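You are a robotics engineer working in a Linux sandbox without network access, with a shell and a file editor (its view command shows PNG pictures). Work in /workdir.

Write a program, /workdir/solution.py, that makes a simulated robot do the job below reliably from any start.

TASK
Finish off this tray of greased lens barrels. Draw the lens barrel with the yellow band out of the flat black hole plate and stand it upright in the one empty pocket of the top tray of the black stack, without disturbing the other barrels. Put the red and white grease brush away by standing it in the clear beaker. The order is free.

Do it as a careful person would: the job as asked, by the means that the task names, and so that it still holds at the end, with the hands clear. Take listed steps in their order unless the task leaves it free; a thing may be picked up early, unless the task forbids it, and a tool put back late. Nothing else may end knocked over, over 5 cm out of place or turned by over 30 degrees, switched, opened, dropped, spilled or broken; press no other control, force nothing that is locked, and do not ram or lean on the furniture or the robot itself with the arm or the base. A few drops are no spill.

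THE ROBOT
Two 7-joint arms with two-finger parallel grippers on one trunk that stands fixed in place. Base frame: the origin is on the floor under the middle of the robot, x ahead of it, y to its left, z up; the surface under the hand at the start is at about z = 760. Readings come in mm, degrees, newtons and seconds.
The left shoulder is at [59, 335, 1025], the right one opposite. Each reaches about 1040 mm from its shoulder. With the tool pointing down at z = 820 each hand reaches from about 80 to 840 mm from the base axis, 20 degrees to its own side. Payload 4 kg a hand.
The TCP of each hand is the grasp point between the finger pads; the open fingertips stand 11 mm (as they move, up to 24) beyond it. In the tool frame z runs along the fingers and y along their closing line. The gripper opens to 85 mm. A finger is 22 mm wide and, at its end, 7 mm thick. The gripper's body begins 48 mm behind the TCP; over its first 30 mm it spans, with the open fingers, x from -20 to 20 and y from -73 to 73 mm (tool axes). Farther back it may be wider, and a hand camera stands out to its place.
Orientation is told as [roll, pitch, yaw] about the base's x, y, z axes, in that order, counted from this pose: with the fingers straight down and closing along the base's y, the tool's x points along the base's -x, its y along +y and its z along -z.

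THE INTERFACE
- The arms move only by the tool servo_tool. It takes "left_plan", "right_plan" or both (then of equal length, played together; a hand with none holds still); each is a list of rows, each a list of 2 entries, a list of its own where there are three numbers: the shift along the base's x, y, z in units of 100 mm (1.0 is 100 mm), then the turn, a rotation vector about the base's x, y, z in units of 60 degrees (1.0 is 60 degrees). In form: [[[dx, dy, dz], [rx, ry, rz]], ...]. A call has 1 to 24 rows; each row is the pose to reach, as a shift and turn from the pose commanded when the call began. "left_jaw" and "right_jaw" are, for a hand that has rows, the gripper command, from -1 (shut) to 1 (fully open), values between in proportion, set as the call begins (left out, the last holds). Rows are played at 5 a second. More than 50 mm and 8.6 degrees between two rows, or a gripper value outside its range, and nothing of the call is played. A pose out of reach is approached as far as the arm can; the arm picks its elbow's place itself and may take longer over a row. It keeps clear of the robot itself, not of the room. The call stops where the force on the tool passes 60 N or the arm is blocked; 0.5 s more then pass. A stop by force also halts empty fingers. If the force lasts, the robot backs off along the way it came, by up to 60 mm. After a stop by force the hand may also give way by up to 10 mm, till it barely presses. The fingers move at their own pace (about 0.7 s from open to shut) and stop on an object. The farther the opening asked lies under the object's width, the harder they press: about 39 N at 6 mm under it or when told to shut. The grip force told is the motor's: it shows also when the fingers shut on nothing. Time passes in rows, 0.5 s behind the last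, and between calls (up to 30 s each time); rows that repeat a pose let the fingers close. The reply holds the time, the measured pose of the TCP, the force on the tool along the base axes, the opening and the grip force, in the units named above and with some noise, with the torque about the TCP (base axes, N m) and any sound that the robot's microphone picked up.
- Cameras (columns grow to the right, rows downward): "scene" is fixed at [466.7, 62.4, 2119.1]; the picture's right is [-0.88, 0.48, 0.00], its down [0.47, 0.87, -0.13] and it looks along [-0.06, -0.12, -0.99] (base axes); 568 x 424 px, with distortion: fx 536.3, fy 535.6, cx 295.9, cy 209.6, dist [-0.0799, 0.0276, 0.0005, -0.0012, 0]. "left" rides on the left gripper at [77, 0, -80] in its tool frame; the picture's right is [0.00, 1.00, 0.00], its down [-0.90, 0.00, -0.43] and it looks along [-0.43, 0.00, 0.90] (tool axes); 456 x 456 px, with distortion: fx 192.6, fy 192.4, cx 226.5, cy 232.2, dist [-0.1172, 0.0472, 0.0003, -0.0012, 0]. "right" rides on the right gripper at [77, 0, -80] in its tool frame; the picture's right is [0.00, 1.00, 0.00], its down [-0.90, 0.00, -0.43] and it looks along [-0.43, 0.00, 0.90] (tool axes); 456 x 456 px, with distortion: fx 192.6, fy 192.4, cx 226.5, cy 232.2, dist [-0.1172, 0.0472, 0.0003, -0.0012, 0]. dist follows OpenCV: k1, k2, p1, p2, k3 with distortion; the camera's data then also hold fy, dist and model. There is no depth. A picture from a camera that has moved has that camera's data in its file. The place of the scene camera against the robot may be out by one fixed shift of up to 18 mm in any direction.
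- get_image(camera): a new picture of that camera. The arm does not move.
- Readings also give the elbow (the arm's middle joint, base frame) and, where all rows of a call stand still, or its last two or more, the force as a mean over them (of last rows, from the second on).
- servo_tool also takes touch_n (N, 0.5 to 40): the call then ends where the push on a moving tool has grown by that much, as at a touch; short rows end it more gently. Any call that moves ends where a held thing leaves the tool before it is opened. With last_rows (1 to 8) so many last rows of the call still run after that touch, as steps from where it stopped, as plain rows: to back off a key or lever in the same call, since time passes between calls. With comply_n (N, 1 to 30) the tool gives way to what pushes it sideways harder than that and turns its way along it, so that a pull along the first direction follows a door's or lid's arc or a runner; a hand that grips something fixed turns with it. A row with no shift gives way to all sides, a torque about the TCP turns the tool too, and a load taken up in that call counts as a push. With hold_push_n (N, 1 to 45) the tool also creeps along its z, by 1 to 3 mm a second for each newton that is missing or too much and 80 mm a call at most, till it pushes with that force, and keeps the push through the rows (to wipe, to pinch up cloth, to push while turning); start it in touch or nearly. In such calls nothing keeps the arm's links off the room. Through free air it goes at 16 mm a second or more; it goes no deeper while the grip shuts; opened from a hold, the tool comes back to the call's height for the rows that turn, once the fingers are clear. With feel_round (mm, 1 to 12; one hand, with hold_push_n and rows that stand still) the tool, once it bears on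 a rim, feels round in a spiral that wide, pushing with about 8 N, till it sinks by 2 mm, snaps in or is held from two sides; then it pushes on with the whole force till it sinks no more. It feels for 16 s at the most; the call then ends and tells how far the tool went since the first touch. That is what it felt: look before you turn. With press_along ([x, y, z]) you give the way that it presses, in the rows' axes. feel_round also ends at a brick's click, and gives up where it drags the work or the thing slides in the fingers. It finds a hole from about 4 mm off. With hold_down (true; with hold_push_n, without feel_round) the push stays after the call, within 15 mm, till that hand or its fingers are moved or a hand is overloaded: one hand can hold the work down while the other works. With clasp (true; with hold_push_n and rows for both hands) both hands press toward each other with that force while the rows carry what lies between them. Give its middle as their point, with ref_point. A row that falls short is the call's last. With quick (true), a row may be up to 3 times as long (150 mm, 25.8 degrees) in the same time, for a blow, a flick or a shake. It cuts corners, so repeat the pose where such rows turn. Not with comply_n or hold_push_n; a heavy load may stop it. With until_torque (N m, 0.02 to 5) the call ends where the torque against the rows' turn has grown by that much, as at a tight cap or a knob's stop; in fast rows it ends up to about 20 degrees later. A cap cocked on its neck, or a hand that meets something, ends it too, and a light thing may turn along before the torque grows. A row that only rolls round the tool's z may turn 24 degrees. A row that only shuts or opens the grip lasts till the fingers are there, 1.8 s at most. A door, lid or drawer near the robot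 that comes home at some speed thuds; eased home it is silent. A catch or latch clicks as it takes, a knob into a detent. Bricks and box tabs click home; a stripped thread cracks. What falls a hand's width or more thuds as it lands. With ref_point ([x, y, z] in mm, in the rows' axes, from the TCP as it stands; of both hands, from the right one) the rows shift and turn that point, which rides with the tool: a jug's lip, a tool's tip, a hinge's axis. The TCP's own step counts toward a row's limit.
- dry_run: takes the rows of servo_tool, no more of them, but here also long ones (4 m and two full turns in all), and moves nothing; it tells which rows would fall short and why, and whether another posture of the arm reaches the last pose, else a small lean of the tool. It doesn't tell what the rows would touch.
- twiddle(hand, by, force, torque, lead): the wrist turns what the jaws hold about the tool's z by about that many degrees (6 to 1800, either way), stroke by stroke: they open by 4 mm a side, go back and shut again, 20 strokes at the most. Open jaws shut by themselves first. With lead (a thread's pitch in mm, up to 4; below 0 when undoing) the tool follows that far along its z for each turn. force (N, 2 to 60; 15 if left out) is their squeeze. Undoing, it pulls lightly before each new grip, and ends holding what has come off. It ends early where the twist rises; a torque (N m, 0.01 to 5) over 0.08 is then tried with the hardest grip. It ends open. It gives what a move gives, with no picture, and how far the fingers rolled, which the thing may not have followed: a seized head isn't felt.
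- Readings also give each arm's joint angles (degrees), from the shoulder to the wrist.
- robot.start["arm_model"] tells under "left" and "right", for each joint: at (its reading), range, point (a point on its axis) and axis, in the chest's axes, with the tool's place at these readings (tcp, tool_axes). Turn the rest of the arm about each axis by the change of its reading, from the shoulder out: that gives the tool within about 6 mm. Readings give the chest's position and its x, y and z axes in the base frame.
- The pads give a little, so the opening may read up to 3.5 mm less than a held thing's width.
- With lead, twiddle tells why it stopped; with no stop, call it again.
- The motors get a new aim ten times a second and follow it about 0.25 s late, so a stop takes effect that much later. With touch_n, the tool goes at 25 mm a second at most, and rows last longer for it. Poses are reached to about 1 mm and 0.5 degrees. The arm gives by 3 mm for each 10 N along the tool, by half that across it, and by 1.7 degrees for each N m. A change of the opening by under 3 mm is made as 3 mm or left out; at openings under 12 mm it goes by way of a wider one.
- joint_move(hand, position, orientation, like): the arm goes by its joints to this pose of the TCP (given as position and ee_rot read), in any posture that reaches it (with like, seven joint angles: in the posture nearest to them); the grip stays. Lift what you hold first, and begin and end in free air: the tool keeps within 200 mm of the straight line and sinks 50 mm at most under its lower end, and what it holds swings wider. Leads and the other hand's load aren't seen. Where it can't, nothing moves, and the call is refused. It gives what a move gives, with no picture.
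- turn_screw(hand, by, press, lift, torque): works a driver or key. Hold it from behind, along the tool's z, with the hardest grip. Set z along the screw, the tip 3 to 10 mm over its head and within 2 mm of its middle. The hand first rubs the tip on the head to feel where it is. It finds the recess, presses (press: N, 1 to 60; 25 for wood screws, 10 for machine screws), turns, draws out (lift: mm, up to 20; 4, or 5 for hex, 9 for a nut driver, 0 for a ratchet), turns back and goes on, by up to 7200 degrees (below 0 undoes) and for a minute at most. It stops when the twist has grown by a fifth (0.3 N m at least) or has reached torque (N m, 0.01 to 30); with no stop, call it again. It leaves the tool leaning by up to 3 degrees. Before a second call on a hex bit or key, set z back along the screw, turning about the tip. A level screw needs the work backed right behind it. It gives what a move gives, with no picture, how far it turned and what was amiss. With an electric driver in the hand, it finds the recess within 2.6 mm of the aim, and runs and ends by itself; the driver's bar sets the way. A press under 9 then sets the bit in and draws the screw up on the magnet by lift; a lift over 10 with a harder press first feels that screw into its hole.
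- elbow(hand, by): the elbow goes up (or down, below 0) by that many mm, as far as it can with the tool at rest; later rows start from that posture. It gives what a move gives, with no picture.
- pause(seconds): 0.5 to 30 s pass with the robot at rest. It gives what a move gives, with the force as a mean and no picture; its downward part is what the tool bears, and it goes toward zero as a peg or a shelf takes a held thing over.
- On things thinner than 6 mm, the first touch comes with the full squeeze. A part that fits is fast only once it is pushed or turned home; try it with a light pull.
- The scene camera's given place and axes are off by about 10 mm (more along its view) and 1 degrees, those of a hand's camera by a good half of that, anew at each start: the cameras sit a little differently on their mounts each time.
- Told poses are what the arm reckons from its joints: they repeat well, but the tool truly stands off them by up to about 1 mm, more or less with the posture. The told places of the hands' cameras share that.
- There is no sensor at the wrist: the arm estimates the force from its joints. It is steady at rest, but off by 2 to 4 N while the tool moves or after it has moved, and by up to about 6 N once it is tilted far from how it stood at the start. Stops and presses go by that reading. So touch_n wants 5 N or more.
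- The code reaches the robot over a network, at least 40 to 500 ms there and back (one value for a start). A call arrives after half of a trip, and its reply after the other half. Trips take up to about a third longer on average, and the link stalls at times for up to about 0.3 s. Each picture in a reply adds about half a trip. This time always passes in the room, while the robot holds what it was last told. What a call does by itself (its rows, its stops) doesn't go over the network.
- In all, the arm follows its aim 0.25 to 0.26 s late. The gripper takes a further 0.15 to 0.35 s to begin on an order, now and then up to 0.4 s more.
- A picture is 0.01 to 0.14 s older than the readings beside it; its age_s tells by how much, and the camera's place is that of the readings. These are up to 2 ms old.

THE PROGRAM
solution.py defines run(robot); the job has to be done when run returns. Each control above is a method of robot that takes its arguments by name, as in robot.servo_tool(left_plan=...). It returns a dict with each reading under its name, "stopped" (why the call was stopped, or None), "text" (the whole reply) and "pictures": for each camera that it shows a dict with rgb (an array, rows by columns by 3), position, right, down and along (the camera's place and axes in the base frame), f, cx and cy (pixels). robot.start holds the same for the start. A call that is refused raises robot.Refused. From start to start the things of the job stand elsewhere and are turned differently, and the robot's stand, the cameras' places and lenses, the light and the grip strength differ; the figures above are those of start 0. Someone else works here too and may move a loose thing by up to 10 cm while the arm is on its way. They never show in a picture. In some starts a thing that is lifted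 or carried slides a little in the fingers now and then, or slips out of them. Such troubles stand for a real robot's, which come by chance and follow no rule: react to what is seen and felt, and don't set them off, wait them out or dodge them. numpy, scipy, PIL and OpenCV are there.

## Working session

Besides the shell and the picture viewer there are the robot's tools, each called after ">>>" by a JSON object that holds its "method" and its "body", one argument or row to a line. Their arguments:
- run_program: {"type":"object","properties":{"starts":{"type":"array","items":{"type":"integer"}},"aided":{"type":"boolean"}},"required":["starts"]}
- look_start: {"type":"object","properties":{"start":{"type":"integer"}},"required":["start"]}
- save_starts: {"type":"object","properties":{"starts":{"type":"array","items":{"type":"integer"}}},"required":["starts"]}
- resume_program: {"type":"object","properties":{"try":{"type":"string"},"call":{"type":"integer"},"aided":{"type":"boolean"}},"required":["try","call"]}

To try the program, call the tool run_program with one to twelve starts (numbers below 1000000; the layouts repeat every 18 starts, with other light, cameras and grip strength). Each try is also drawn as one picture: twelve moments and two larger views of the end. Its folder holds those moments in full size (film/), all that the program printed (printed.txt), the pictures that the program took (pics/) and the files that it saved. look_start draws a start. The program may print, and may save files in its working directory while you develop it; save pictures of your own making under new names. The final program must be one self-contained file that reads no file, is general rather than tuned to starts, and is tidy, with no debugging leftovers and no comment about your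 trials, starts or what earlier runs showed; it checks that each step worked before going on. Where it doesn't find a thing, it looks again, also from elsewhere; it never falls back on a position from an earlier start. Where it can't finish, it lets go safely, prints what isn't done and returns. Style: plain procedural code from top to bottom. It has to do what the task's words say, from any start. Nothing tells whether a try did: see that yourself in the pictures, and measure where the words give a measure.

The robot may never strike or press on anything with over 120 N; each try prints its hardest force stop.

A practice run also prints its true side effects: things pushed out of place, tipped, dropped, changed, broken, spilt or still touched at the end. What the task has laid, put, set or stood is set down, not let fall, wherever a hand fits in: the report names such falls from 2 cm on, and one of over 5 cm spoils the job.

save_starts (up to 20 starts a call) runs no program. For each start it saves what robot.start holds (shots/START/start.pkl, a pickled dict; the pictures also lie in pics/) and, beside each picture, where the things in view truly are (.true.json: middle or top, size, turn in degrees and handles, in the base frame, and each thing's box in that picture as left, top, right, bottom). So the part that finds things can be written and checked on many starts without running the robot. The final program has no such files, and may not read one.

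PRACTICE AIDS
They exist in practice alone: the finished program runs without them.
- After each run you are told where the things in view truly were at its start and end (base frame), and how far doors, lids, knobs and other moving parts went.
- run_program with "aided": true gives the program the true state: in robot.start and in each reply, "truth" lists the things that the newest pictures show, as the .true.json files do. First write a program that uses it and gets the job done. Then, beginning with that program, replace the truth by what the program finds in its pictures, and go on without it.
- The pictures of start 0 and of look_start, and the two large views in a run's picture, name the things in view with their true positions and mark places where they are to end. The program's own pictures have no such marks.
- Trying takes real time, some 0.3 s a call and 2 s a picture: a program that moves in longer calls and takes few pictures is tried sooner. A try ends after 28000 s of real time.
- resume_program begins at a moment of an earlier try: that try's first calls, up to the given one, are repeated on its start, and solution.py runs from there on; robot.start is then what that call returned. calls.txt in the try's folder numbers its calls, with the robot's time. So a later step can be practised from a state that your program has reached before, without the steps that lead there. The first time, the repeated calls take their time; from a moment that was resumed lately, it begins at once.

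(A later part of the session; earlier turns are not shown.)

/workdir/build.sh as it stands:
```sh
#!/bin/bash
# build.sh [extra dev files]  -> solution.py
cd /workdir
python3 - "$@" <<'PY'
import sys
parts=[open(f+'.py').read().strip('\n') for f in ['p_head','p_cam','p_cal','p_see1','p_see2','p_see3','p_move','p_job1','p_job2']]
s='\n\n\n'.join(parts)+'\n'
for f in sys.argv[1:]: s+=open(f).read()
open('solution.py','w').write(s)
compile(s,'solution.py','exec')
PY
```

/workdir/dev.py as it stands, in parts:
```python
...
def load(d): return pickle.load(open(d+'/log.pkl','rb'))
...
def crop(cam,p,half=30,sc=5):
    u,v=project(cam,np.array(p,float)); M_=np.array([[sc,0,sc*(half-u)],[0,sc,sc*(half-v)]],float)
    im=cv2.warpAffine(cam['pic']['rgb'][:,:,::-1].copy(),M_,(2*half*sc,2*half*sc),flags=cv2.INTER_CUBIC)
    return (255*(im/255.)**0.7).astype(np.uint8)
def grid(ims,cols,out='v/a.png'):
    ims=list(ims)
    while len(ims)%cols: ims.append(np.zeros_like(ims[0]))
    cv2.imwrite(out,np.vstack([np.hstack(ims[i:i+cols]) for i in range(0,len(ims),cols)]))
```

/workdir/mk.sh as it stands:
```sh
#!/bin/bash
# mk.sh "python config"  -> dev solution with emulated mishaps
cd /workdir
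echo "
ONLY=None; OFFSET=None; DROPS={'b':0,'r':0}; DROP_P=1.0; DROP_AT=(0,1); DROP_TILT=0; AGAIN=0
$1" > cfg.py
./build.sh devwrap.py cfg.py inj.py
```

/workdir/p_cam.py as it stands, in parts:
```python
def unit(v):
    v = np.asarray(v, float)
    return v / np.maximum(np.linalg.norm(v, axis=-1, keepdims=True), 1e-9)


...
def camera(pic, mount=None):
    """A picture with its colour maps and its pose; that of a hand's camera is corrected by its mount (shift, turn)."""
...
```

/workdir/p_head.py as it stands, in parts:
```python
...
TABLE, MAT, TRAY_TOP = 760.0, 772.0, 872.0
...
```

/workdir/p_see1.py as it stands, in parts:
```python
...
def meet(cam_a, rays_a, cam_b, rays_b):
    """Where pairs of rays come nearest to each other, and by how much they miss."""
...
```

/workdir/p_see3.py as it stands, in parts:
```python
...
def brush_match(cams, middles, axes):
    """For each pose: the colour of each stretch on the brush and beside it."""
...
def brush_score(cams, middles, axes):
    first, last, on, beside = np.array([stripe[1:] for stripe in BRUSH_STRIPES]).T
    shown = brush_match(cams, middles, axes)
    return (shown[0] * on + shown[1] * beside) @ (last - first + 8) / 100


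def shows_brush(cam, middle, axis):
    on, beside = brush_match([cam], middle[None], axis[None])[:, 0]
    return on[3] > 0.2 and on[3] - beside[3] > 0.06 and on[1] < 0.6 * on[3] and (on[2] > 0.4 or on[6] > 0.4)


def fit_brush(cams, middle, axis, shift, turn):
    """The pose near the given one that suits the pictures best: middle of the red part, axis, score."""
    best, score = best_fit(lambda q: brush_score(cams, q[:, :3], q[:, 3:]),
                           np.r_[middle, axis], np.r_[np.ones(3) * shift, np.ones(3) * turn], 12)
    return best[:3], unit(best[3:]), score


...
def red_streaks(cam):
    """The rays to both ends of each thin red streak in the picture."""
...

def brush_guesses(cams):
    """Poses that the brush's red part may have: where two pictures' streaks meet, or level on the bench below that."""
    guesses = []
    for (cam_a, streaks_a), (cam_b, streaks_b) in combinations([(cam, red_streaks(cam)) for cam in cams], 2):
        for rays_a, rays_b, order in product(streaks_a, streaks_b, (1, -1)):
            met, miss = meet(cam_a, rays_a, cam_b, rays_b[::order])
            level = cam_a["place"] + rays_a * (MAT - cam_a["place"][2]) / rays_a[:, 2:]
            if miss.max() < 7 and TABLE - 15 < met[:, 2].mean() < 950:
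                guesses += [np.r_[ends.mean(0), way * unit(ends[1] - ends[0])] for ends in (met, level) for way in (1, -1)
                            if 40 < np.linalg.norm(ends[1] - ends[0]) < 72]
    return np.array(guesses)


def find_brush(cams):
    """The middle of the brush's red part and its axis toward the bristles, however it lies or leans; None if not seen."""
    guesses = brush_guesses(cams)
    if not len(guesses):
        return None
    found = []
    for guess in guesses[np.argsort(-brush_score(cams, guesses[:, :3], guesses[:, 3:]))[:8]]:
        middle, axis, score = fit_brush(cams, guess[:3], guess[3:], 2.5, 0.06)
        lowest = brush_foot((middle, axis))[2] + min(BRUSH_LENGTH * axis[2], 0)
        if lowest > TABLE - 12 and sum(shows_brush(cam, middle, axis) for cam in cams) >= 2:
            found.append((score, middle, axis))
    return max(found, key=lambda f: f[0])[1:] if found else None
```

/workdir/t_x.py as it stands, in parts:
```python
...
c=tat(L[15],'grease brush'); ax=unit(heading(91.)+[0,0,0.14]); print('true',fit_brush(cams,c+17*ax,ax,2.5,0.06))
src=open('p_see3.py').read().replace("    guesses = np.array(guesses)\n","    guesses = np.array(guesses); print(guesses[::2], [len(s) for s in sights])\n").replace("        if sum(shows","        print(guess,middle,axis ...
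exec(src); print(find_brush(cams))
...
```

```bash
cd /workdir && cat p_job2.py; cat devwrap.py inj.py cfg.py
```

```text
# ---------------------------------------------------------------- The brush

BRUSH_OPEN, BRUSH_FREE, BRUSH_LIFT, BRUSH_SLOPE = 20.0, 40.0, 120.0, 64.0

# Ways to hold the brush. Along: how far from the handle's tip. Tilt: how far the fingers point to the camera's side,
# which gives more reach. Facing: the camera is toward the bristles (1) or toward the handle's tip (-1).
# The direct ones bring it into the beaker; the others only fetch it from where it has fallen.
BRUSH_STYLES = [{"along": along, "tilt": tilt, "facing": 1, "direct": True}
                for along, tilt in [(122, 0), (145, 0), (122, 15), (175, 0)]]
BRUSH_STYLES += [{"along": along, "tilt": tilt, "facing": facing, "direct": False}
                 for tilt, along, facing in product((0, 22, 40), (105, 70, 145, 35, 175), (1, -1))]


def stands_in(beaker, brush):
    foot = brush_foot(brush) + BRUSH_LENGTH * brush[1] * (brush[1][2] < 0)
    return abs(brush[1][2]) > 0.7 and foot[2] < BEAKER_FLOOR + 15 and apart(foot, beaker) < BEAKER_RADIUS + 3


def in_tool_frame(hand, brush):
    axes = attitude(*hand[3:])
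    return (brush[0] - hand[:3]) @ axes, brush[1] @ axes


def brush_hand(brush, style, depth):
    """The hand's pose across the brush, with the brush this far ahead of the grasp point."""
    ahead = style["facing"] * brush[1]
    yaw, pitch = (bearing(ahead) + 140) % 360 - 320, np.degrees(np.arcsin(ahead[2])) + style["tilt"]
    return hand_for(brush_foot(brush) + style["along"] * brush[1], np.array([0, 0, depth]), yaw, pitch)


def way_into(arm, beaker, held):
    """The hand's poses with the brush's foot over the beaker, inside its rim, and on the near side of its floor.

    The brush leans away from the arm, nearly as it will stand.
    """
    outward = bearing(beaker - arm["shoulder"])
    pitch = min(BRUSH_SLOPE + np.degrees(np.arctan2(held[1][2], held[1][0])), 80)
    places = beaker + 22 * UP, beaker - 5 * UP, at_height(beaker, BEAKER_FLOOR) - 22 * heading(outward)
    return [hand_for(place, brush_foot(held), outward - 170, pitch) for place in places]


def way_toward(arm, start, hover):
    """The way to carry the brush: up, in to where the wrist turns freely, and on to where the beaker comes in sight."""
    lifted = raised(start, BRUSH_LIFT)
    inner = raised_to(lifted, hover[2])
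    inner[:3] -= heading(bearing(start[:3] - arm["shoulder"])) * max(apart(start, arm["shoulder"]) - 540, 0)
    halfway = (inner + hover) / 2
    halfway[3] = hover[3] + 20
    return [lifted, inner, halfway]


def way_back(start, first, style):
    """The way to carry the brush to just over where it first lay, which is free and in easy reach."""
    goal = brush_hand((first[0], style["facing"] * first[1]), style, 20)
    return [raised(start, BRUSH_LIFT), raised(goal, 200), raised(goal, 25)]


def free_styles(arm, brush, first, beaker, heights):
    """The ways to hold the brush for which the hand has room, and reach all the way."""
    for style in BRUSH_STYLES:
        way_in = [brush_hand(brush, style, depth) for depth in (150, 105, 60, 18)]
        take = way_in[-1]
        hover, _, seat = way_into(arm, beaker, in_tool_frame(take, brush))
        way_on = [*way_toward(arm, take, hover), hover, seat] if style["direct"] else way_back(take, first, style)
        if all(is_clear(heights, hand) for hand in way_in) and can_reach(arm, *over_the_top(arm["pose"], way_in[0]), take, *way_on):
            yield style


def take_brush(arm, brush, style):
    """Look at the brush from close by and close the fingers on it; where it is in the tool frame, or None."""
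    for depth in (150, 60):
        hand = brush_hand(brush, style, depth)
        if not (travel(arm, hand, gap=BRUSH_OPEN) if depth > 100 else move(arm, hand)):
            return None
        cam = look(arm)
        if in_sight(cam, project(cam, brush[0])):
            seen = fit_brush([cam], *brush, np.array([2, 2, 0]), np.array([0.02, 0.02, 0]))[:2]
            if not shows_brush(cam, *seen) or apart(seen[0], brush[0]) > 8:
                return None
            brush = seen
    deepest = brush_hand(brush, style, 14)
    move(arm, brush_hand(brush, style, 52), deepest, step=3, touch_n=6)
    if np.linalg.norm((arm["pose"] - deepest)[:3]) > 12 + style["tilt"] / 6:
        return None
    move(arm, raised(arm["pose"], 0.6))
    set_gap(arm, 0)
    return in_tool_frame(arm["pose"], brush) if arm["holds"] and arm["gap"] < 13 else None


def carry_brush(arm, beaker, held):
    """Carry the brush toward the beaker; whether it is still held and the beaker is still in its place."""
    if not move(arm, *way_toward(arm, arm["pose"], way_into(arm, beaker, held)[0])) or not arm["holds"]:
        return False
    return measure_ring([look(arm)], RIM, beaker)[1] > 0.33


def lower_brush(arm, beaker, held):
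    """Bring the brush over the beaker, set its foot on the floor by touch and let go; whether that worked."""
    hover, inside, seat = way_into(arm, beaker, held)
    if move(arm, hover, inside, (inside + seat) / 2, raised(seat, 12)):
        move(arm, raised(seat, -6), step=3, touch_n=5)
    if not arm["holds"] or np.linalg.norm((arm["pose"] - seat)[:3]) > 10:
        return False
    set_gap(arm, BRUSH_FREE)
    move(arm, backed(arm["pose"], 80))
    return True


def stand_brush(arm):
    """Get the brush into the beaker; gives what went wrong, or None."""
    near, first, last_seen, misses = WORK_SPOTS["right"], None, np.zeros(3), 0
    rims = find_rings([camera(arm["robot"].get_image(camera="scene")["pictures"]["scene"])], RIM, 0.4, 700)
    beaker = rims[0] if len(rims) else near
    cams = calibrate(arm, near)
    for attempts_left in range(ATTEMPTS, -1, -1):
        brush, cams = search(arm, find_brush, near, cams)
        if brush is None:
            return "it was not found"
        heights = height_map(find_rings(cams, MAT_LENS, 0.55), BARREL_RADIUS)
        beaker = search(arm, find_beaker, beaker, cams if abs(brush[1][2]) > 0.7 else None)[0]
        if beaker is None:
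            return "the beaker was not found"
        if stands_in(beaker, brush):
            return None
        if not attempts_left:
            return "every attempt failed"
        first, misses = first or brush, misses + 1 if apart(brush[0], last_seen) < 20 else 0
        heights = np.maximum(heights, height_map([beaker], BEAKER_RADIUS + 2))
        park(arm)
        styles = list(islice(free_styles(arm, brush, first, beaker, heights), misses // 2 + 1))
        if not styles:
            return "it lies where the hand can't take it"
        style, last_seen, cams = styles[-1], brush[0], None
        held = take_brush(arm, brush, style)
        if held is None:
            near = brush[0]
        elif style["direct"] and carry_brush(arm, beaker, held) and lower_brush(arm, beaker, held):
            near = beaker + 30 * UP
        else:
            if arm["holds"]:
                move(arm, *way_back(arm["pose"], first, style))
            near = at_height(arm["pose"], TABLE)
        let_go(arm)
        park(arm)


# ---------------------------------------------------------------- The job

def run(robot):
    left, right = new_arm(robot, "left"), new_arm(robot, "right")
    park(right)
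    park(left)
    for task, arm, undone in [(seat_barrel, left, "the barrel with the yellow band is not in the tray"),
                              (stand_brush, right, "the brush is not in the beaker")]:
        try:
            trouble = task(arm)
        except robot.Refused as refusal:
            trouble = f"the robot refused a call ({refusal})"
            let_go(arm)
        if trouble:
            print(f"Not done: {undone}; {trouble}.")
        park(arm)


# ================= dev only =================
import pickle as _pk, time as _time, traceback as _tb, json as _json
np.set_printoptions(precision=1, suppress=True, linewidth=220)
_L, _T, _ST, _TXT = [], {}, {}, []
_MAIN = ['sample lens barrel', 'front right pocket', 'grease brush', 'beaker']
_CTX = []
def _log(*a): _TXT.append('%6.1f ' % _ST.get('time_s', 0) + ' '.join(str(x) for x in a))
def _at(n):
    t = _T.get(n); return np.full(3, np.nan) if t is None else np.array(t.get('centre', t.get('top')), float)
def _take(r):
    for x in r.get('truth') or []:
        old = _T.get(x['name']); c = x.get('centre', x.get('top'))
        if x['name'] in _MAIN and (not old or np.linalg.norm(np.subtract(c, old.get('centre', old.get('top')))) > 1.5 or old.get('tilt') != x.get('tilt')):
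            _log('      T', x['name'], c, x.get('yaw'), x.get('tilt'))
        _T[x['name']] = x
class _Proxy:
    def __init__(s, robot):
        s.r, s.start, s.Refused = robot, robot.start, robot.Refused
        _ST.update({k: v for k, v in robot.start.items() if k not in ('pictures', 'truth', 'arm_model')}); _take(robot.start)
    def servo_tool(s, **k):
        h = 'left' if 'left_plan' in k else 'right'
        r = _inject(s, h, k) or s.r.servo_tool(**k)
        _ST.update({a: v for a, v in r.items() if a not in ('pictures', 'truth', 'arm_model')})
        ex = [l[:110] for l in r['text'].split('\n') if 'reach' in l or 'heard' in l or 'short' in l]
        _log('  ', h[0], len(k[h + '_plan']), np.array(r[h + '_position']), np.array(r[h + '_ee_rot']), 'gap', r[h + '_finger_gap'], r[h + '_grasp_force'], 'F', np.array(r[h + '_wrist_force']), np.array(r[h + '_joint angles']).round().astype(int), (r['stopped'] or '')[:90], ex or '')
        if r['stopped'] and 'as much as was asked' not in r['stopped']: print('%.0f' % r['time_s'], _CTX[-1:], r['stopped'][:80])
        if 'out of reach' in r['text'] and _CTX[-1:] != ['seat_barrel']: print('%.0f' % r['time_s'], _CTX[-1:], h, 'short')
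        if 'feel_round' in k: _log('   FEEL', [l for l in r['text'].split('\n') if 'felt' in l or 'touch' in l or 'sank' in l]); print('%.0f feel' % r['time_s'], r[h + '_position'])
        if _CTX[-1:] == ['lower_barrel'] and 'touch_n' in k: _ST['pokes'] = _ST.get('pokes', 0) + 1
        _take(r); return r
    def get_image(s, camera):
        r = s.r.get_image(camera=camera); _take(r)
        tag = _CTX[-1] if _CTX else ''
        _L.append(dict(tag=tag, cam=camera, pic=r['pictures'][camera], truth=r.get('truth'), state=dict(_ST)))
        _log('   pic', len(_L) - 1, camera, tag); return r
    def joint_move(s, **k):
        h = k['hand']
        try: r = s.r.joint_move(**k)
        except s.Refused as e: print('joint_move refused', str(e)[:150]); raise
        _ST.update({a: v for a, v in r.items() if a not in ('pictures', 'truth', 'arm_model')})
        _log('  J', h[0], np.array(r[h + '_position']), np.array(r[h + '_ee_rot']), np.array(r[h + '_joint angles']).round().astype(int), r['stopped'] or '')
        _take(r); return r
    def dry_run(s, **k):
        r = s.r.dry_run(**k)
        if 'every row' not in r['text']: _log('   dry', r['text'][:160].replace('\n', ' '))
        return r
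def _short(v):
    if isinstance(v, dict): return {k: _short(x) for k, x in v.items() if k != 'robot'} if 'pic' not in v else 'cam'
    if isinstance(v, (list, tuple)): return [_short(x) for x in v][:8]
    if isinstance(v, np.ndarray): return v.round(2).tolist() if v.size < 8 else 'array%s' % (v.shape,)
    return round(float(v), 2) if isinstance(v, (float, np.floating)) else v
def _trace(name, ctx):
    f = globals()[name]
    def g(*a, **k):
        if ctx: _CTX.append(name); _log('>', name)
        t = _time.process_time()
        try: v = f(*a, **k)
        finally:
            if ctx: _CTX.pop()
        if name == 'calibrate': _log('  mount', a[0]['mount'].round(2).tolist()); _ST['mount_' + a[0]['hand']] = a[0]['mount']
        else: _log(' =', name, a[1][:2] if name in ('measure_ring', 'find_rings') else '', _short(v), 'cpu %.2f' % (_time.process_time() - t))
        return v
    globals()[name] = g
for _n in ['calibrate', 'take_barrel', 'carry_barrel', 'lower_barrel', 'take_brush', 'carry_brush', 'lower_brush', 'let_go', 'seat_barrel', 'stand_brush']: _trace(_n, True)
for _n in ['find_barrel', 'find_brush', 'find_tray', 'find_beaker', 'plan_barrel', 'measure_ring', 'find_rings']: _trace(_n, False)
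def _trace_in(name):
    f = globals()[name]
    def g(*a, **k):
        import sys
        v = f(*a, **k)
        if sys._getframe(1).f_code.co_name.startswith(('take_', 'carry_')): _log(' =', name, _short(v))
        return v
    globals()[name] = g
for _n in ['fit_barrel', 'fit_brush', 'shows_barrel', 'shows_brush']: _trace_in(_n)
def _inject(s, h, k): return None
_run = run
def run(robot):
    try: _run(_Proxy(robot))
    except Exception: print(_tb.format_exc()[-900:])
    open('log.txt', 'w').write('\n'.join(_TXT) + '\n'); _pk.dump(_L, open('log.pkl', 'wb'))
    n = lambda s: sum(('> ' + s) in l for l in _TXT)
    print('t %.0f pics %d takes %d/%d pokes %d' % (_ST['time_s'], len(_L), n('take_barrel'), n('take_brush'), _ST.get('pokes', 0)))

# ---- dev: emulated mishaps
import os as _os
_RNG = np.random.default_rng(int.from_bytes(_os.urandom(4), 'little'))
_N = {'b': 0, 'r': 0}
if ONLY == 'barrel': stand_brush = lambda *a: None
if ONLY == 'brush': seat_barrel = lambda *a: None
if OFFSET:
    _ft = find_tray
    def find_tray(cams):
        t = _ft(cams)
        if t and not _N.get('off'):
            off = _RNG.uniform(*OFFSET) * heading(_RNG.uniform(0, 360)); t['pocket'] = t['pocket'] + off; print('offset', off[:2]); _N['off'] = 1
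        return t
def _inject(s, h, k):
    ctx = _CTX[-1] if _CTX else ''
    key = 'b' if h == 'left' else 'r'
    if ctx not in {'b': ['carry_barrel'] + ['lower_barrel'] * AGAIN, 'r': ['lower_brush'] if AGAIN == 2 else ['carry_brush'] + ['lower_brush'] * AGAIN}[key] or _ST[h + '_grasp_force'] < 5 or _ST[h + '_finger_gap'] < 4: return None
    rows = k[h + '_plan']
    if _N[key] >= DROPS[key] or len(rows) < 4 or _RNG.random() > DROP_P: return None
    _N[key] += 1
    n = len(rows) - 1
    i = int(np.clip(_RNG.uniform(*DROP_AT) * n, 1, n - 1))
    A = np.array(rows)
    s.r.servo_tool(**{h + '_plan': A[:i].tolist()})
    R0 = Rotation.from_rotvec(A[i - 1, 1] * 60, degrees=True)
    rest = [[(r[0] - A[i - 1, 0]).tolist(), ((Rotation.from_rotvec(r[1] * 60, degrees=True) * R0.inv()).as_rotvec(degrees=True) / 60).tolist()] for r in A[i:i + 3]]
    if key == 'b' and DROP_TILT:
        t = _RNG.uniform(0.6, 1) * DROP_TILT * heading(_RNG.uniform(0, 360)); m = int(np.linalg.norm(t) / 8) + 1
        s.r.servo_tool(**{h + '_plan': [[[0, 0, 0], (t * (j + 1) / m / 60).tolist()] for j in range(m)]})
        rest = [[r[0], [0, 0, 0]] for r in rest]
    r = s.r.servo_tool(**{h + '_plan': rest, h + '_jaw': (_ST[h + '_finger_gap'] + 10) / 42.5 - 1})
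    r = s.r.servo_tool(**{h + '_plan': [[[0, 0, 0], [0, 0, 0]]], h + '_jaw': -1}); _take(r)
    name = 'sample lens barrel' if key == 'b' else 'grease brush'
    _log('   DROP', i, n)
    print('%.0f drop at' % r['time_s'], np.array(r[h + '_position']).round(), '->', _at(name), _T[name].get('yaw'), _T[name].get('tilt'))
    r['stopped'] = 'emulated: the held thing left the tool'
    return r
_pb = plan_barrel
def plan_barrel(arm, centre, axis, *a):
    g = _pb(arm, centre, axis, *a); n = 'sample lens barrel'
    print('%.0f' % _ST['time_s'], 'true', _at(n), _T[n].get('tilt'), 'err', (centre - _at(n)).round(), 'tilt %.0f' % np.degrees(np.arccos(axis[2])), g and (g['take'][3:5].round().tolist(), g['lean'], round(g['pitch']), g['place'].round().tolist(), g['yaw'], g['opening'], round(g['height'])))
    return g
_tkb = take_brush
def take_brush(arm, brush, style):
    n = 'grease brush'; v = _tkb(arm, brush, style)
    print('%.0f' % _ST['time_s'], 'brush', brush[0].round(), '%.0f %.0f' % (bearing(brush[1]), np.degrees(np.arcsin(brush[1][2]))), list(style.values()), v and v[0].round())
    return v

ONLY=None; OFFSET=None; DROPS={'b':0,'r':0}; DROP_P=1.0; DROP_AT=(0,1); DROP_TILT=0; AGAIN=0
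ONLY='brush'; DROPS={'b':0,'r':1}; DROP_AT=(0.1,0.7); AGAIN=2
```

```bash
cd /workdir && cat t_bf.py t_bsets.py dev.py; ls runs | tail -20
```

```text
from dev import *
S=pickle.load(open('bsets.pkl','rb')); bad=0; rows=[]
for d,idx,m,pics,c,yaw in S:
    cams=[camera(p,m) for p in pics]; b=find_brush(cams)
    if b is None: print(d[5:],idx[0],len(idx),'NONE',c); continue
    mid,ax=b; err=np.linalg.norm(mid-17*ax-c); 
    ok=ax@heading(yaw)>0
    if not ok: ax=-ax
    a=fit_brush(cams,mid,ax,2.5,0.06); w=fit_brush(cams,mid,-ax,2.5,0.06)
    fa=brush_match(cams,a[0][None],a[1][None])[:,0]; fw=brush_match(cams,w[0][None],w[1][None])[:,0]
    rows.append((d,idx[0],fa,fw,a[2],w[2],err,(bearing(ax)-yaw+180)%360-180))
    if not ok or err>4 or a[2]-w[2]<0.14: print(d[5:],idx[0],len(idx),c,'err %.1f'%err,ok,'%.2f %.2f'%(a[2],w[2]))
pickle.dump(rows,open('brows.pkl','wb')); print(len(rows),'of',len(S))
print('err',np.percentile([r[6] for r in rows],[50,90,100]),'yaw',np.percentile(np.abs([r[7] for r in rows]),[50,90,100]))
from dev import *
n='grease brush'; out=[]
for f in sorted(glob.glob('runs/*/log.pkl')):
    d=f[:-8]
    try: L=load(d); m=mo(L,'right')
    except Exception: continue
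    grp=[]; 
    def flush():
        global grp
        if len(grp)>=3:
            es=[L[i] for i in grp]; T=[tru(e,n) for e in es if tru(e,n)]
            if T:
                c=np.array(T[0]['centre'],float); cams=[mk(e,m) for e in es]
                if sum(in_sight(k,project(k,c)) for k in cams)>=2: out.append((d,list(grp),m,[e['pic'] for e in es],c,T[0]['yaw']))
        grp=[]
    for i,e in enumerate(L):
        if e['cam']!='right' or e['tag'] not in('calibrate','stand_brush'): flush(); continue
        if grp and (L[grp[-1]]['tag']!=e['tag'] or (e['tag']=='stand_brush' and len(grp)>=3 and e['state']['right_ee_rot'][1]>36 and L[grp[-1]]['state']['right_ee_rot'][1]>36) or (e['tag']=='stand_brush' and len(grp)>=4)): flush()
        grp.append(i)
    flush()
pickle.dump(out,open('bsets.pkl','wb')); print(len(out))
import pickle,glob,sys,time
for f in ['p_head','p_cam','p_cal','p_see1','p_see2','p_see3','p_move','p_job1','p_job2']: exec(open(f+'.py').read())
np.set_printoptions(precision=1,suppress=True,linewidth=200)
DOWN=np.diag([-1.,1,-1])
def load(d): return pickle.load(open(d+'/log.pkl','rb'))
def tru(e,n):
    t=[t for t in e['truth'] or [] if t['name']==n]
    return t[0] if t else None
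def tat(e,n):
    t=tru(e,n); return None if t is None else np.array(t.get('centre',t.get('top')),float)
def mk(e,mount=None): return camera(e['pic'],np.zeros(6) if mount is None else mount)
def tool(e):
    st=e['state'];h=e['cam'];return np.array(st[h+'_position']),Rotation.from_euler('xyz',st[h+'_ee_rot'],degrees=True).as_matrix()@DOWN
def pick(L,cam,*tags): return [e for e in L if e['cam']==cam and e['tag'] in tags]
RUNS=sorted(glob.glob('runs/00[67]_*'))
try: M=pickle.load(open('mounts.pkl','rb'))
except Exception: M={}
def mo(L,h): return [e['state']['mount_'+h] for e in L if 'mount_'+h in e['state']][0]
def cm(L,*idx): return [mk(L[i],mo(L,L[i]['cam'])) for i in idx]
def crop(cam,p,half=30,sc=5):
    u,v=project(cam,np.array(p,float)); M_=np.array([[sc,0,sc*(half-u)],[0,sc,sc*(half-v)]],float)
    im=cv2.warpAffine(cam['pic']['rgb'][:,:,::-1].copy(),M_,(2*half*sc,2*half*sc),flags=cv2.INTER_CUBIC)
    return (255*(im/255.)**0.7).astype(np.uint8)
def grid(ims,cols,out='v/a.png'):
    ims=list(ims)
    while len(ims)%cols: ims.append(np.zeros_like(ims[0]))
    cv2.imwrite(out,np.vstack([np.hstack(ims[i:i+cols]) for i in range(0,len(ims),cols)]))
023_start14
023_start7
024_start14
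024_start3
024_start7
024_start9
025_start12
025_start14
025_start15
025_start4
025_start7
025_start9
026_start0
026_start1
026_start12
026_start2
026_start5
026_start8
027_start14
027_start7
```

```bash
cd /workdir && cp p_see3.py old/p_see3_027.py && python3 - <<'PY'
s=open('p_see3.py').read()
s=s.replace('''                guesses += [np.r_[ends.mean(0), way * unit(ends[1] - ends[0])] for ends in (met, level) for way in (1, -1)
                            if 40 < np.linalg.norm(ends[1] - ends[0]) < 72]
    return np.array(guesses)
''','''                guesses += [(ends.mean(0), unit(ends[1] - ends[0])) for ends in (met, level)
                            if 40 < np.linalg.norm(ends[1] - ends[0]) < 72]
    return sorted(guesses, key=lambda guess: -brush_score(cams, np.tile(guess[0], (2, 1)), np.outer([1, -1], guess[1])).max())
''')
s=s.replace('''    guesses = brush_guesses(cams)
    if not len(guesses):
        return None
    found = []
    for guess in guesses[np.argsort(-brush_score(cams, guesses[:, :3], guesses[:, 3:]))[:8]]:
        middle, axis, score = fit_brush(cams, guess[:3], guess[3:], 2.5, 0.06)
''','''    found = []
    for near, line in brush_guesses(cams)[:6]:
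        middle, axis, score = max((fit_brush(cams, near, way * line, 2.5, 0.06) for way in (1, -1)), key=lambda fit: fit[2])
''')
open('p_see3.py','w').write(s)
PY
time python3 t_bf.py
```

```text
025_start12 14 3 [ 697. -187.  767.] err 3.3 True 0.45 0.35
025_start12 23 3 [ 848. -117.  859.] err 2.6 True 0.50 0.38
025_start12 26 3 [ 848. -117.  859.] err 2.4 True 0.53 0.39
025_start9 18 3 [ 622. -239.  769.] err 1.6 True 0.42 0.29
026_start12 15 3 [854. -47. 776.] err 31.2 False 0.41 0.25
026_start12 21 3 NONE [854. -47. 776.]
026_start5 21 3 [731. -50. 772.] err 2.9 True 0.38 0.30
75 of 76
err [ 1.9  3.3 31.2] yaw [0.3 0.6 2.2]
real	4m9.809s
user	4m6.952s
sys	0m0.431s
```

```bash
cd /workdir && cat > t_b12.py <<'PY'
from dev import *
S=pickle.load(open('bsets.pkl','rb'))
ims=[]
for d,idx,m,pics,c,yaw in S:
    if d.endswith('026_start12') and idx[0] in (15,21):
        cams=[camera(p,m) for p in pics]
        print(idx,c,yaw)
        for near,line in brush_guesses(cams)[:6]:
            for way in (1,-1):
                mid,ax,sc=fit_brush(cams,near,way*line,2.5,0.06)
                print(mid,ax.round(2).tolist(),'%.2f'%sc,[shows_brush(k,mid,ax) for k in cams], [brush_match([k],mid[None],ax[None])[:,0][:,[1,2,3,6]].round(2).tolist() for k in cams] if sc>0.33 else '')
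        ims+=[crop(k,c,70,3) for k in cams]
grid(ims,3)
PY
python3 t_b12.py
```

```text
[15, 16, 17] [854. -47. 776.] -19.0
[869.1 -54.1 791.6] [0.91, -0.22, -0.34] 0.20 [np.False_, np.True_, np.False_] 
[866.9 -53.9 795. ] [-0.89, 0.2, 0.4] 0.19 [np.True_, np.True_, np.False_] 
[871.6 -45.2 777.2] [0.79, -0.61, 0.01] 0.12 [np.False_, np.False_, np.True_] 
[868.5 -47.1 770.8] [-0.93, 0.36, -0.08] 0.23 [np.True_, np.True_, np.True_] 
[21, 22, 23] [854. -47. 776.] -19.0
[743.4 -39.5 870.1] [-0.43, 0.01, -0.9] 0.09 [np.False_, np.False_, np.False_] 
[743.3 -45.4 871.2] [0.16, 0.0, 0.99] 0.10 [np.False_, np.False_, np.False_] 
[722.2  33.6 777.9] [-0.19, -0.98, 0.0] 0.05 [np.False_, np.False_, np.False_] 
[722.   32.5 777.6] [0.03, 1.0, 0.02] 0.08 [np.False_, np.False_, np.False_] 
```

View /workdir/v/a.png

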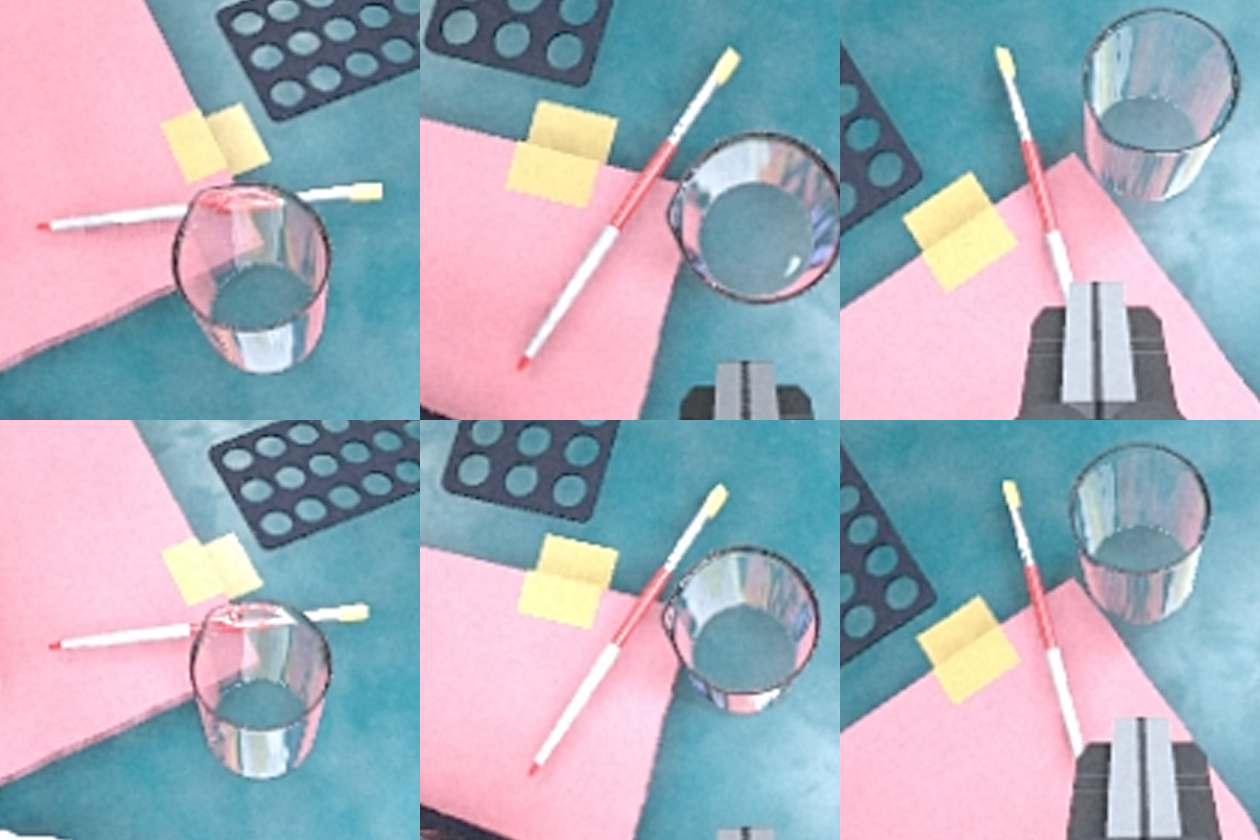

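```bash
cd /workdir && python3 - <<'PY'
s=open('p_see3.py').read()
a=s.index('def brush_guesses'); b=s.index('def find_brush')
s=s[:a]+'''def brush_guesses(cams):
    """Poses that the brush's red part may have, the likeliest first: level on the bench, or where two streaks meet."""
    streaks = [(cam, ends) for cam in cams for ends in red_streaks(cam)]
    lines = [cam["place"] + ends * (MAT - cam["place"][2]) / ends[:, 2:] for cam, ends in streaks]
    for ((cam_a, ends_a), (cam_b, ends_b)), order in product(combinations(streaks, 2), (1, -1)):
        met, miss = meet(cam_a, ends_a, cam_b, ends_b[::order])
        if cam_a is not cam_b and miss.max() < 7 and TABLE - 15 < met[:, 2].mean() < 950:
            lines.append(met)
    guesses = [((a + b) / 2, unit(b - a)) for a, b in lines if 40 < np.linalg.norm(b - a) < 72]
    return sorted(guesses, key=lambda guess: -brush_score(cams, np.tile(guess[0], (2, 1)), np.outer([1, -1], guess[1])).max())


'''+s[b:]
open('p_see3.py','w').write(s)
PY
python3 t_b12.py | cut -c1-150; time python3 t_bf.py; python3 - <<'PY'
import pickle,numpy as np
r=pickle.load(open('/workdir/brows.pkl','rb'))
print(np.percentile([x[4] for x in r],[0,5,25,50,100]).round(2),np.percentile([x[5] for x in r],[0,5,25,50,100]).round(2))
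PY
```

```text
[15, 16, 17] [854. -47. 776.] -19.0
[868.5 -49.4 776.2] [-0.95, 0.32, 0.03] 0.25 [np.True_, np.True_, np.True_] 
[870.3 -50.1 775.1] [0.95, -0.32, -0.03] 0.41 [np.True_, np.True_, np.True_] [[[0.03, 0.97, 0.26, 0.43], [0.28, 0.71, 0.17, 0.0]], [[0.02, 0.98, 0.37,
[869.1 -54.1 791.6] [0.91, -0.22, -0.34] 0.20 [np.False_, np.True_, np.False_] 
[866.9 -53.9 795. ] [-0.89, 0.2, 0.4] 0.19 [np.True_, np.True_, np.False_] 
[871.6 -45.2 777.2] [0.79, -0.61, 0.01] 0.12 [np.False_, np.False_, np.True_] 
[868.5 -47.1 770.8] [-0.93, 0.36, -0.08] 0.23 [np.True_, np.True_, np.True_] 
[809.8 -36.9 769.9] [-0.86, 0.51, 0.04] 0.08 [np.True_, np.True_, np.False_] 
[807.3 -37.9 776.3] [0.96, -0.23, -0.13] 0.08 [np.False_, np.False_, np.False_] 
[802.6 -34.4 772.5] [-0.87, 0.5, -0.04] 0.08 [np.True_, np.True_, np.False_] 
[806.1 -36.6 774.8] [0.97, -0.23, -0.11] 0.08 [np.False_, np.False_, np.False_] 
[672.7 -21.9 771.9] [-1.0, 0.08, -0.02] 0.10 [np.False_, np.False_, np.False_] 
[669.2 -22.1 772.6] [1.0, -0.09, -0.01] 0.08 [np.False_, np.False_, np.False_] 
[21, 22, 23] [854. -47. 776.] -19.0
[868.9 -49.6 773.6] [-0.95, 0.32, 0.0] 0.24 [np.True_, np.True_, np.True_] 
[870.2 -50.3 774.7] [0.95, -0.32, -0.03] 0.38 [np.False_, np.True_, np.True_] [[[0.02, 0.99, 0.21, 0.34], [0.22, 0.83, 0.15, 0.0]], [[0.02, 1.0, 0.33,
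[854.  -40.7 771.8] [-0.76, 0.64, 0.09] 0.09 [np.True_, np.True_, np.False_] 
[855.5 -41.7 771.5] [0.77, -0.64, -0.04] 0.13 [np.False_, np.True_, np.True_] 
[743.4 -39.5 870.1] [-0.43, 0.01, -0.9] 0.09 [np.False_, np.False_, np.False_] 
[743.3 -45.4 871.2] [0.16, 0.0, 0.99] 0.10 [np.False_, np.False_, np.False_] 
[722.2  33.6 777.9] [-0.19, -0.98, 0.0] 0.05 [np.False_, np.False_, np.False_] 
[722.   32.5 777.6] [0.03, 1.0, 0.02] 0.08 [np.False_, np.False_, np.False_] 
[595.7 145.3 772.7] [-0.96, -0.26, 0.04] 0.04 [np.False_, np.False_, np.False_] 
[612.1 146.8 774.2] [0.93, 0.34, 0.1] 0.04 [np.False_, np.False_, np.False_] 
025_start12 14 3 [ 697. -187.  767.] err 3.3 True 0.45 0.35
025_start12 23 3 [ 848. -117.  859.] err 2.6 True 0.50 0.38
025_start12 26 3 [ 848. -117.  859.] err 2.4 True 0.53 0.39
025_start9 18 3 [ 622. -239.  769.] err 1.6 True 0.42 0.29
026_start12 21 3 [854. -47. 776.] err 2.3 True 0.38 0.24
026_start5 21 3 [731. -50. 772.] err 2.9 True 0.38 0.30
76 of 76
err [1.9 3.1 3.9] yaw [0.3 0.6 0.8]
[0.38 0.42 0.54 0.63 0.78] [0.15 0.27 0.36 0.38 0.48]
real	4m24.928s
user	4m20.746s
sys	0m0.410s
```

```bash
cd /workdir && sed -i 's/        if lowest > TABLE - 12 and sum(shows_brush/        if score > 0.22 and lowest > TABLE - 12 and sum(shows_brush/' p_see3.py && ./mk.sh "ONLY='brush'; DROPS={'b':0,'r':1}; DROP_AT=(0.1,0.7); AGAIN=2" && tail -3 p_see3.py
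```

```text
        if score > 0.22 and lowest > TABLE - 12 and sum(shows_brush(cam, middle, axis) for cam in cams) >= 2:
            found.append((score, middle, axis))
    return max(found, key=lambda f: f[0])[1:] if found else None
```

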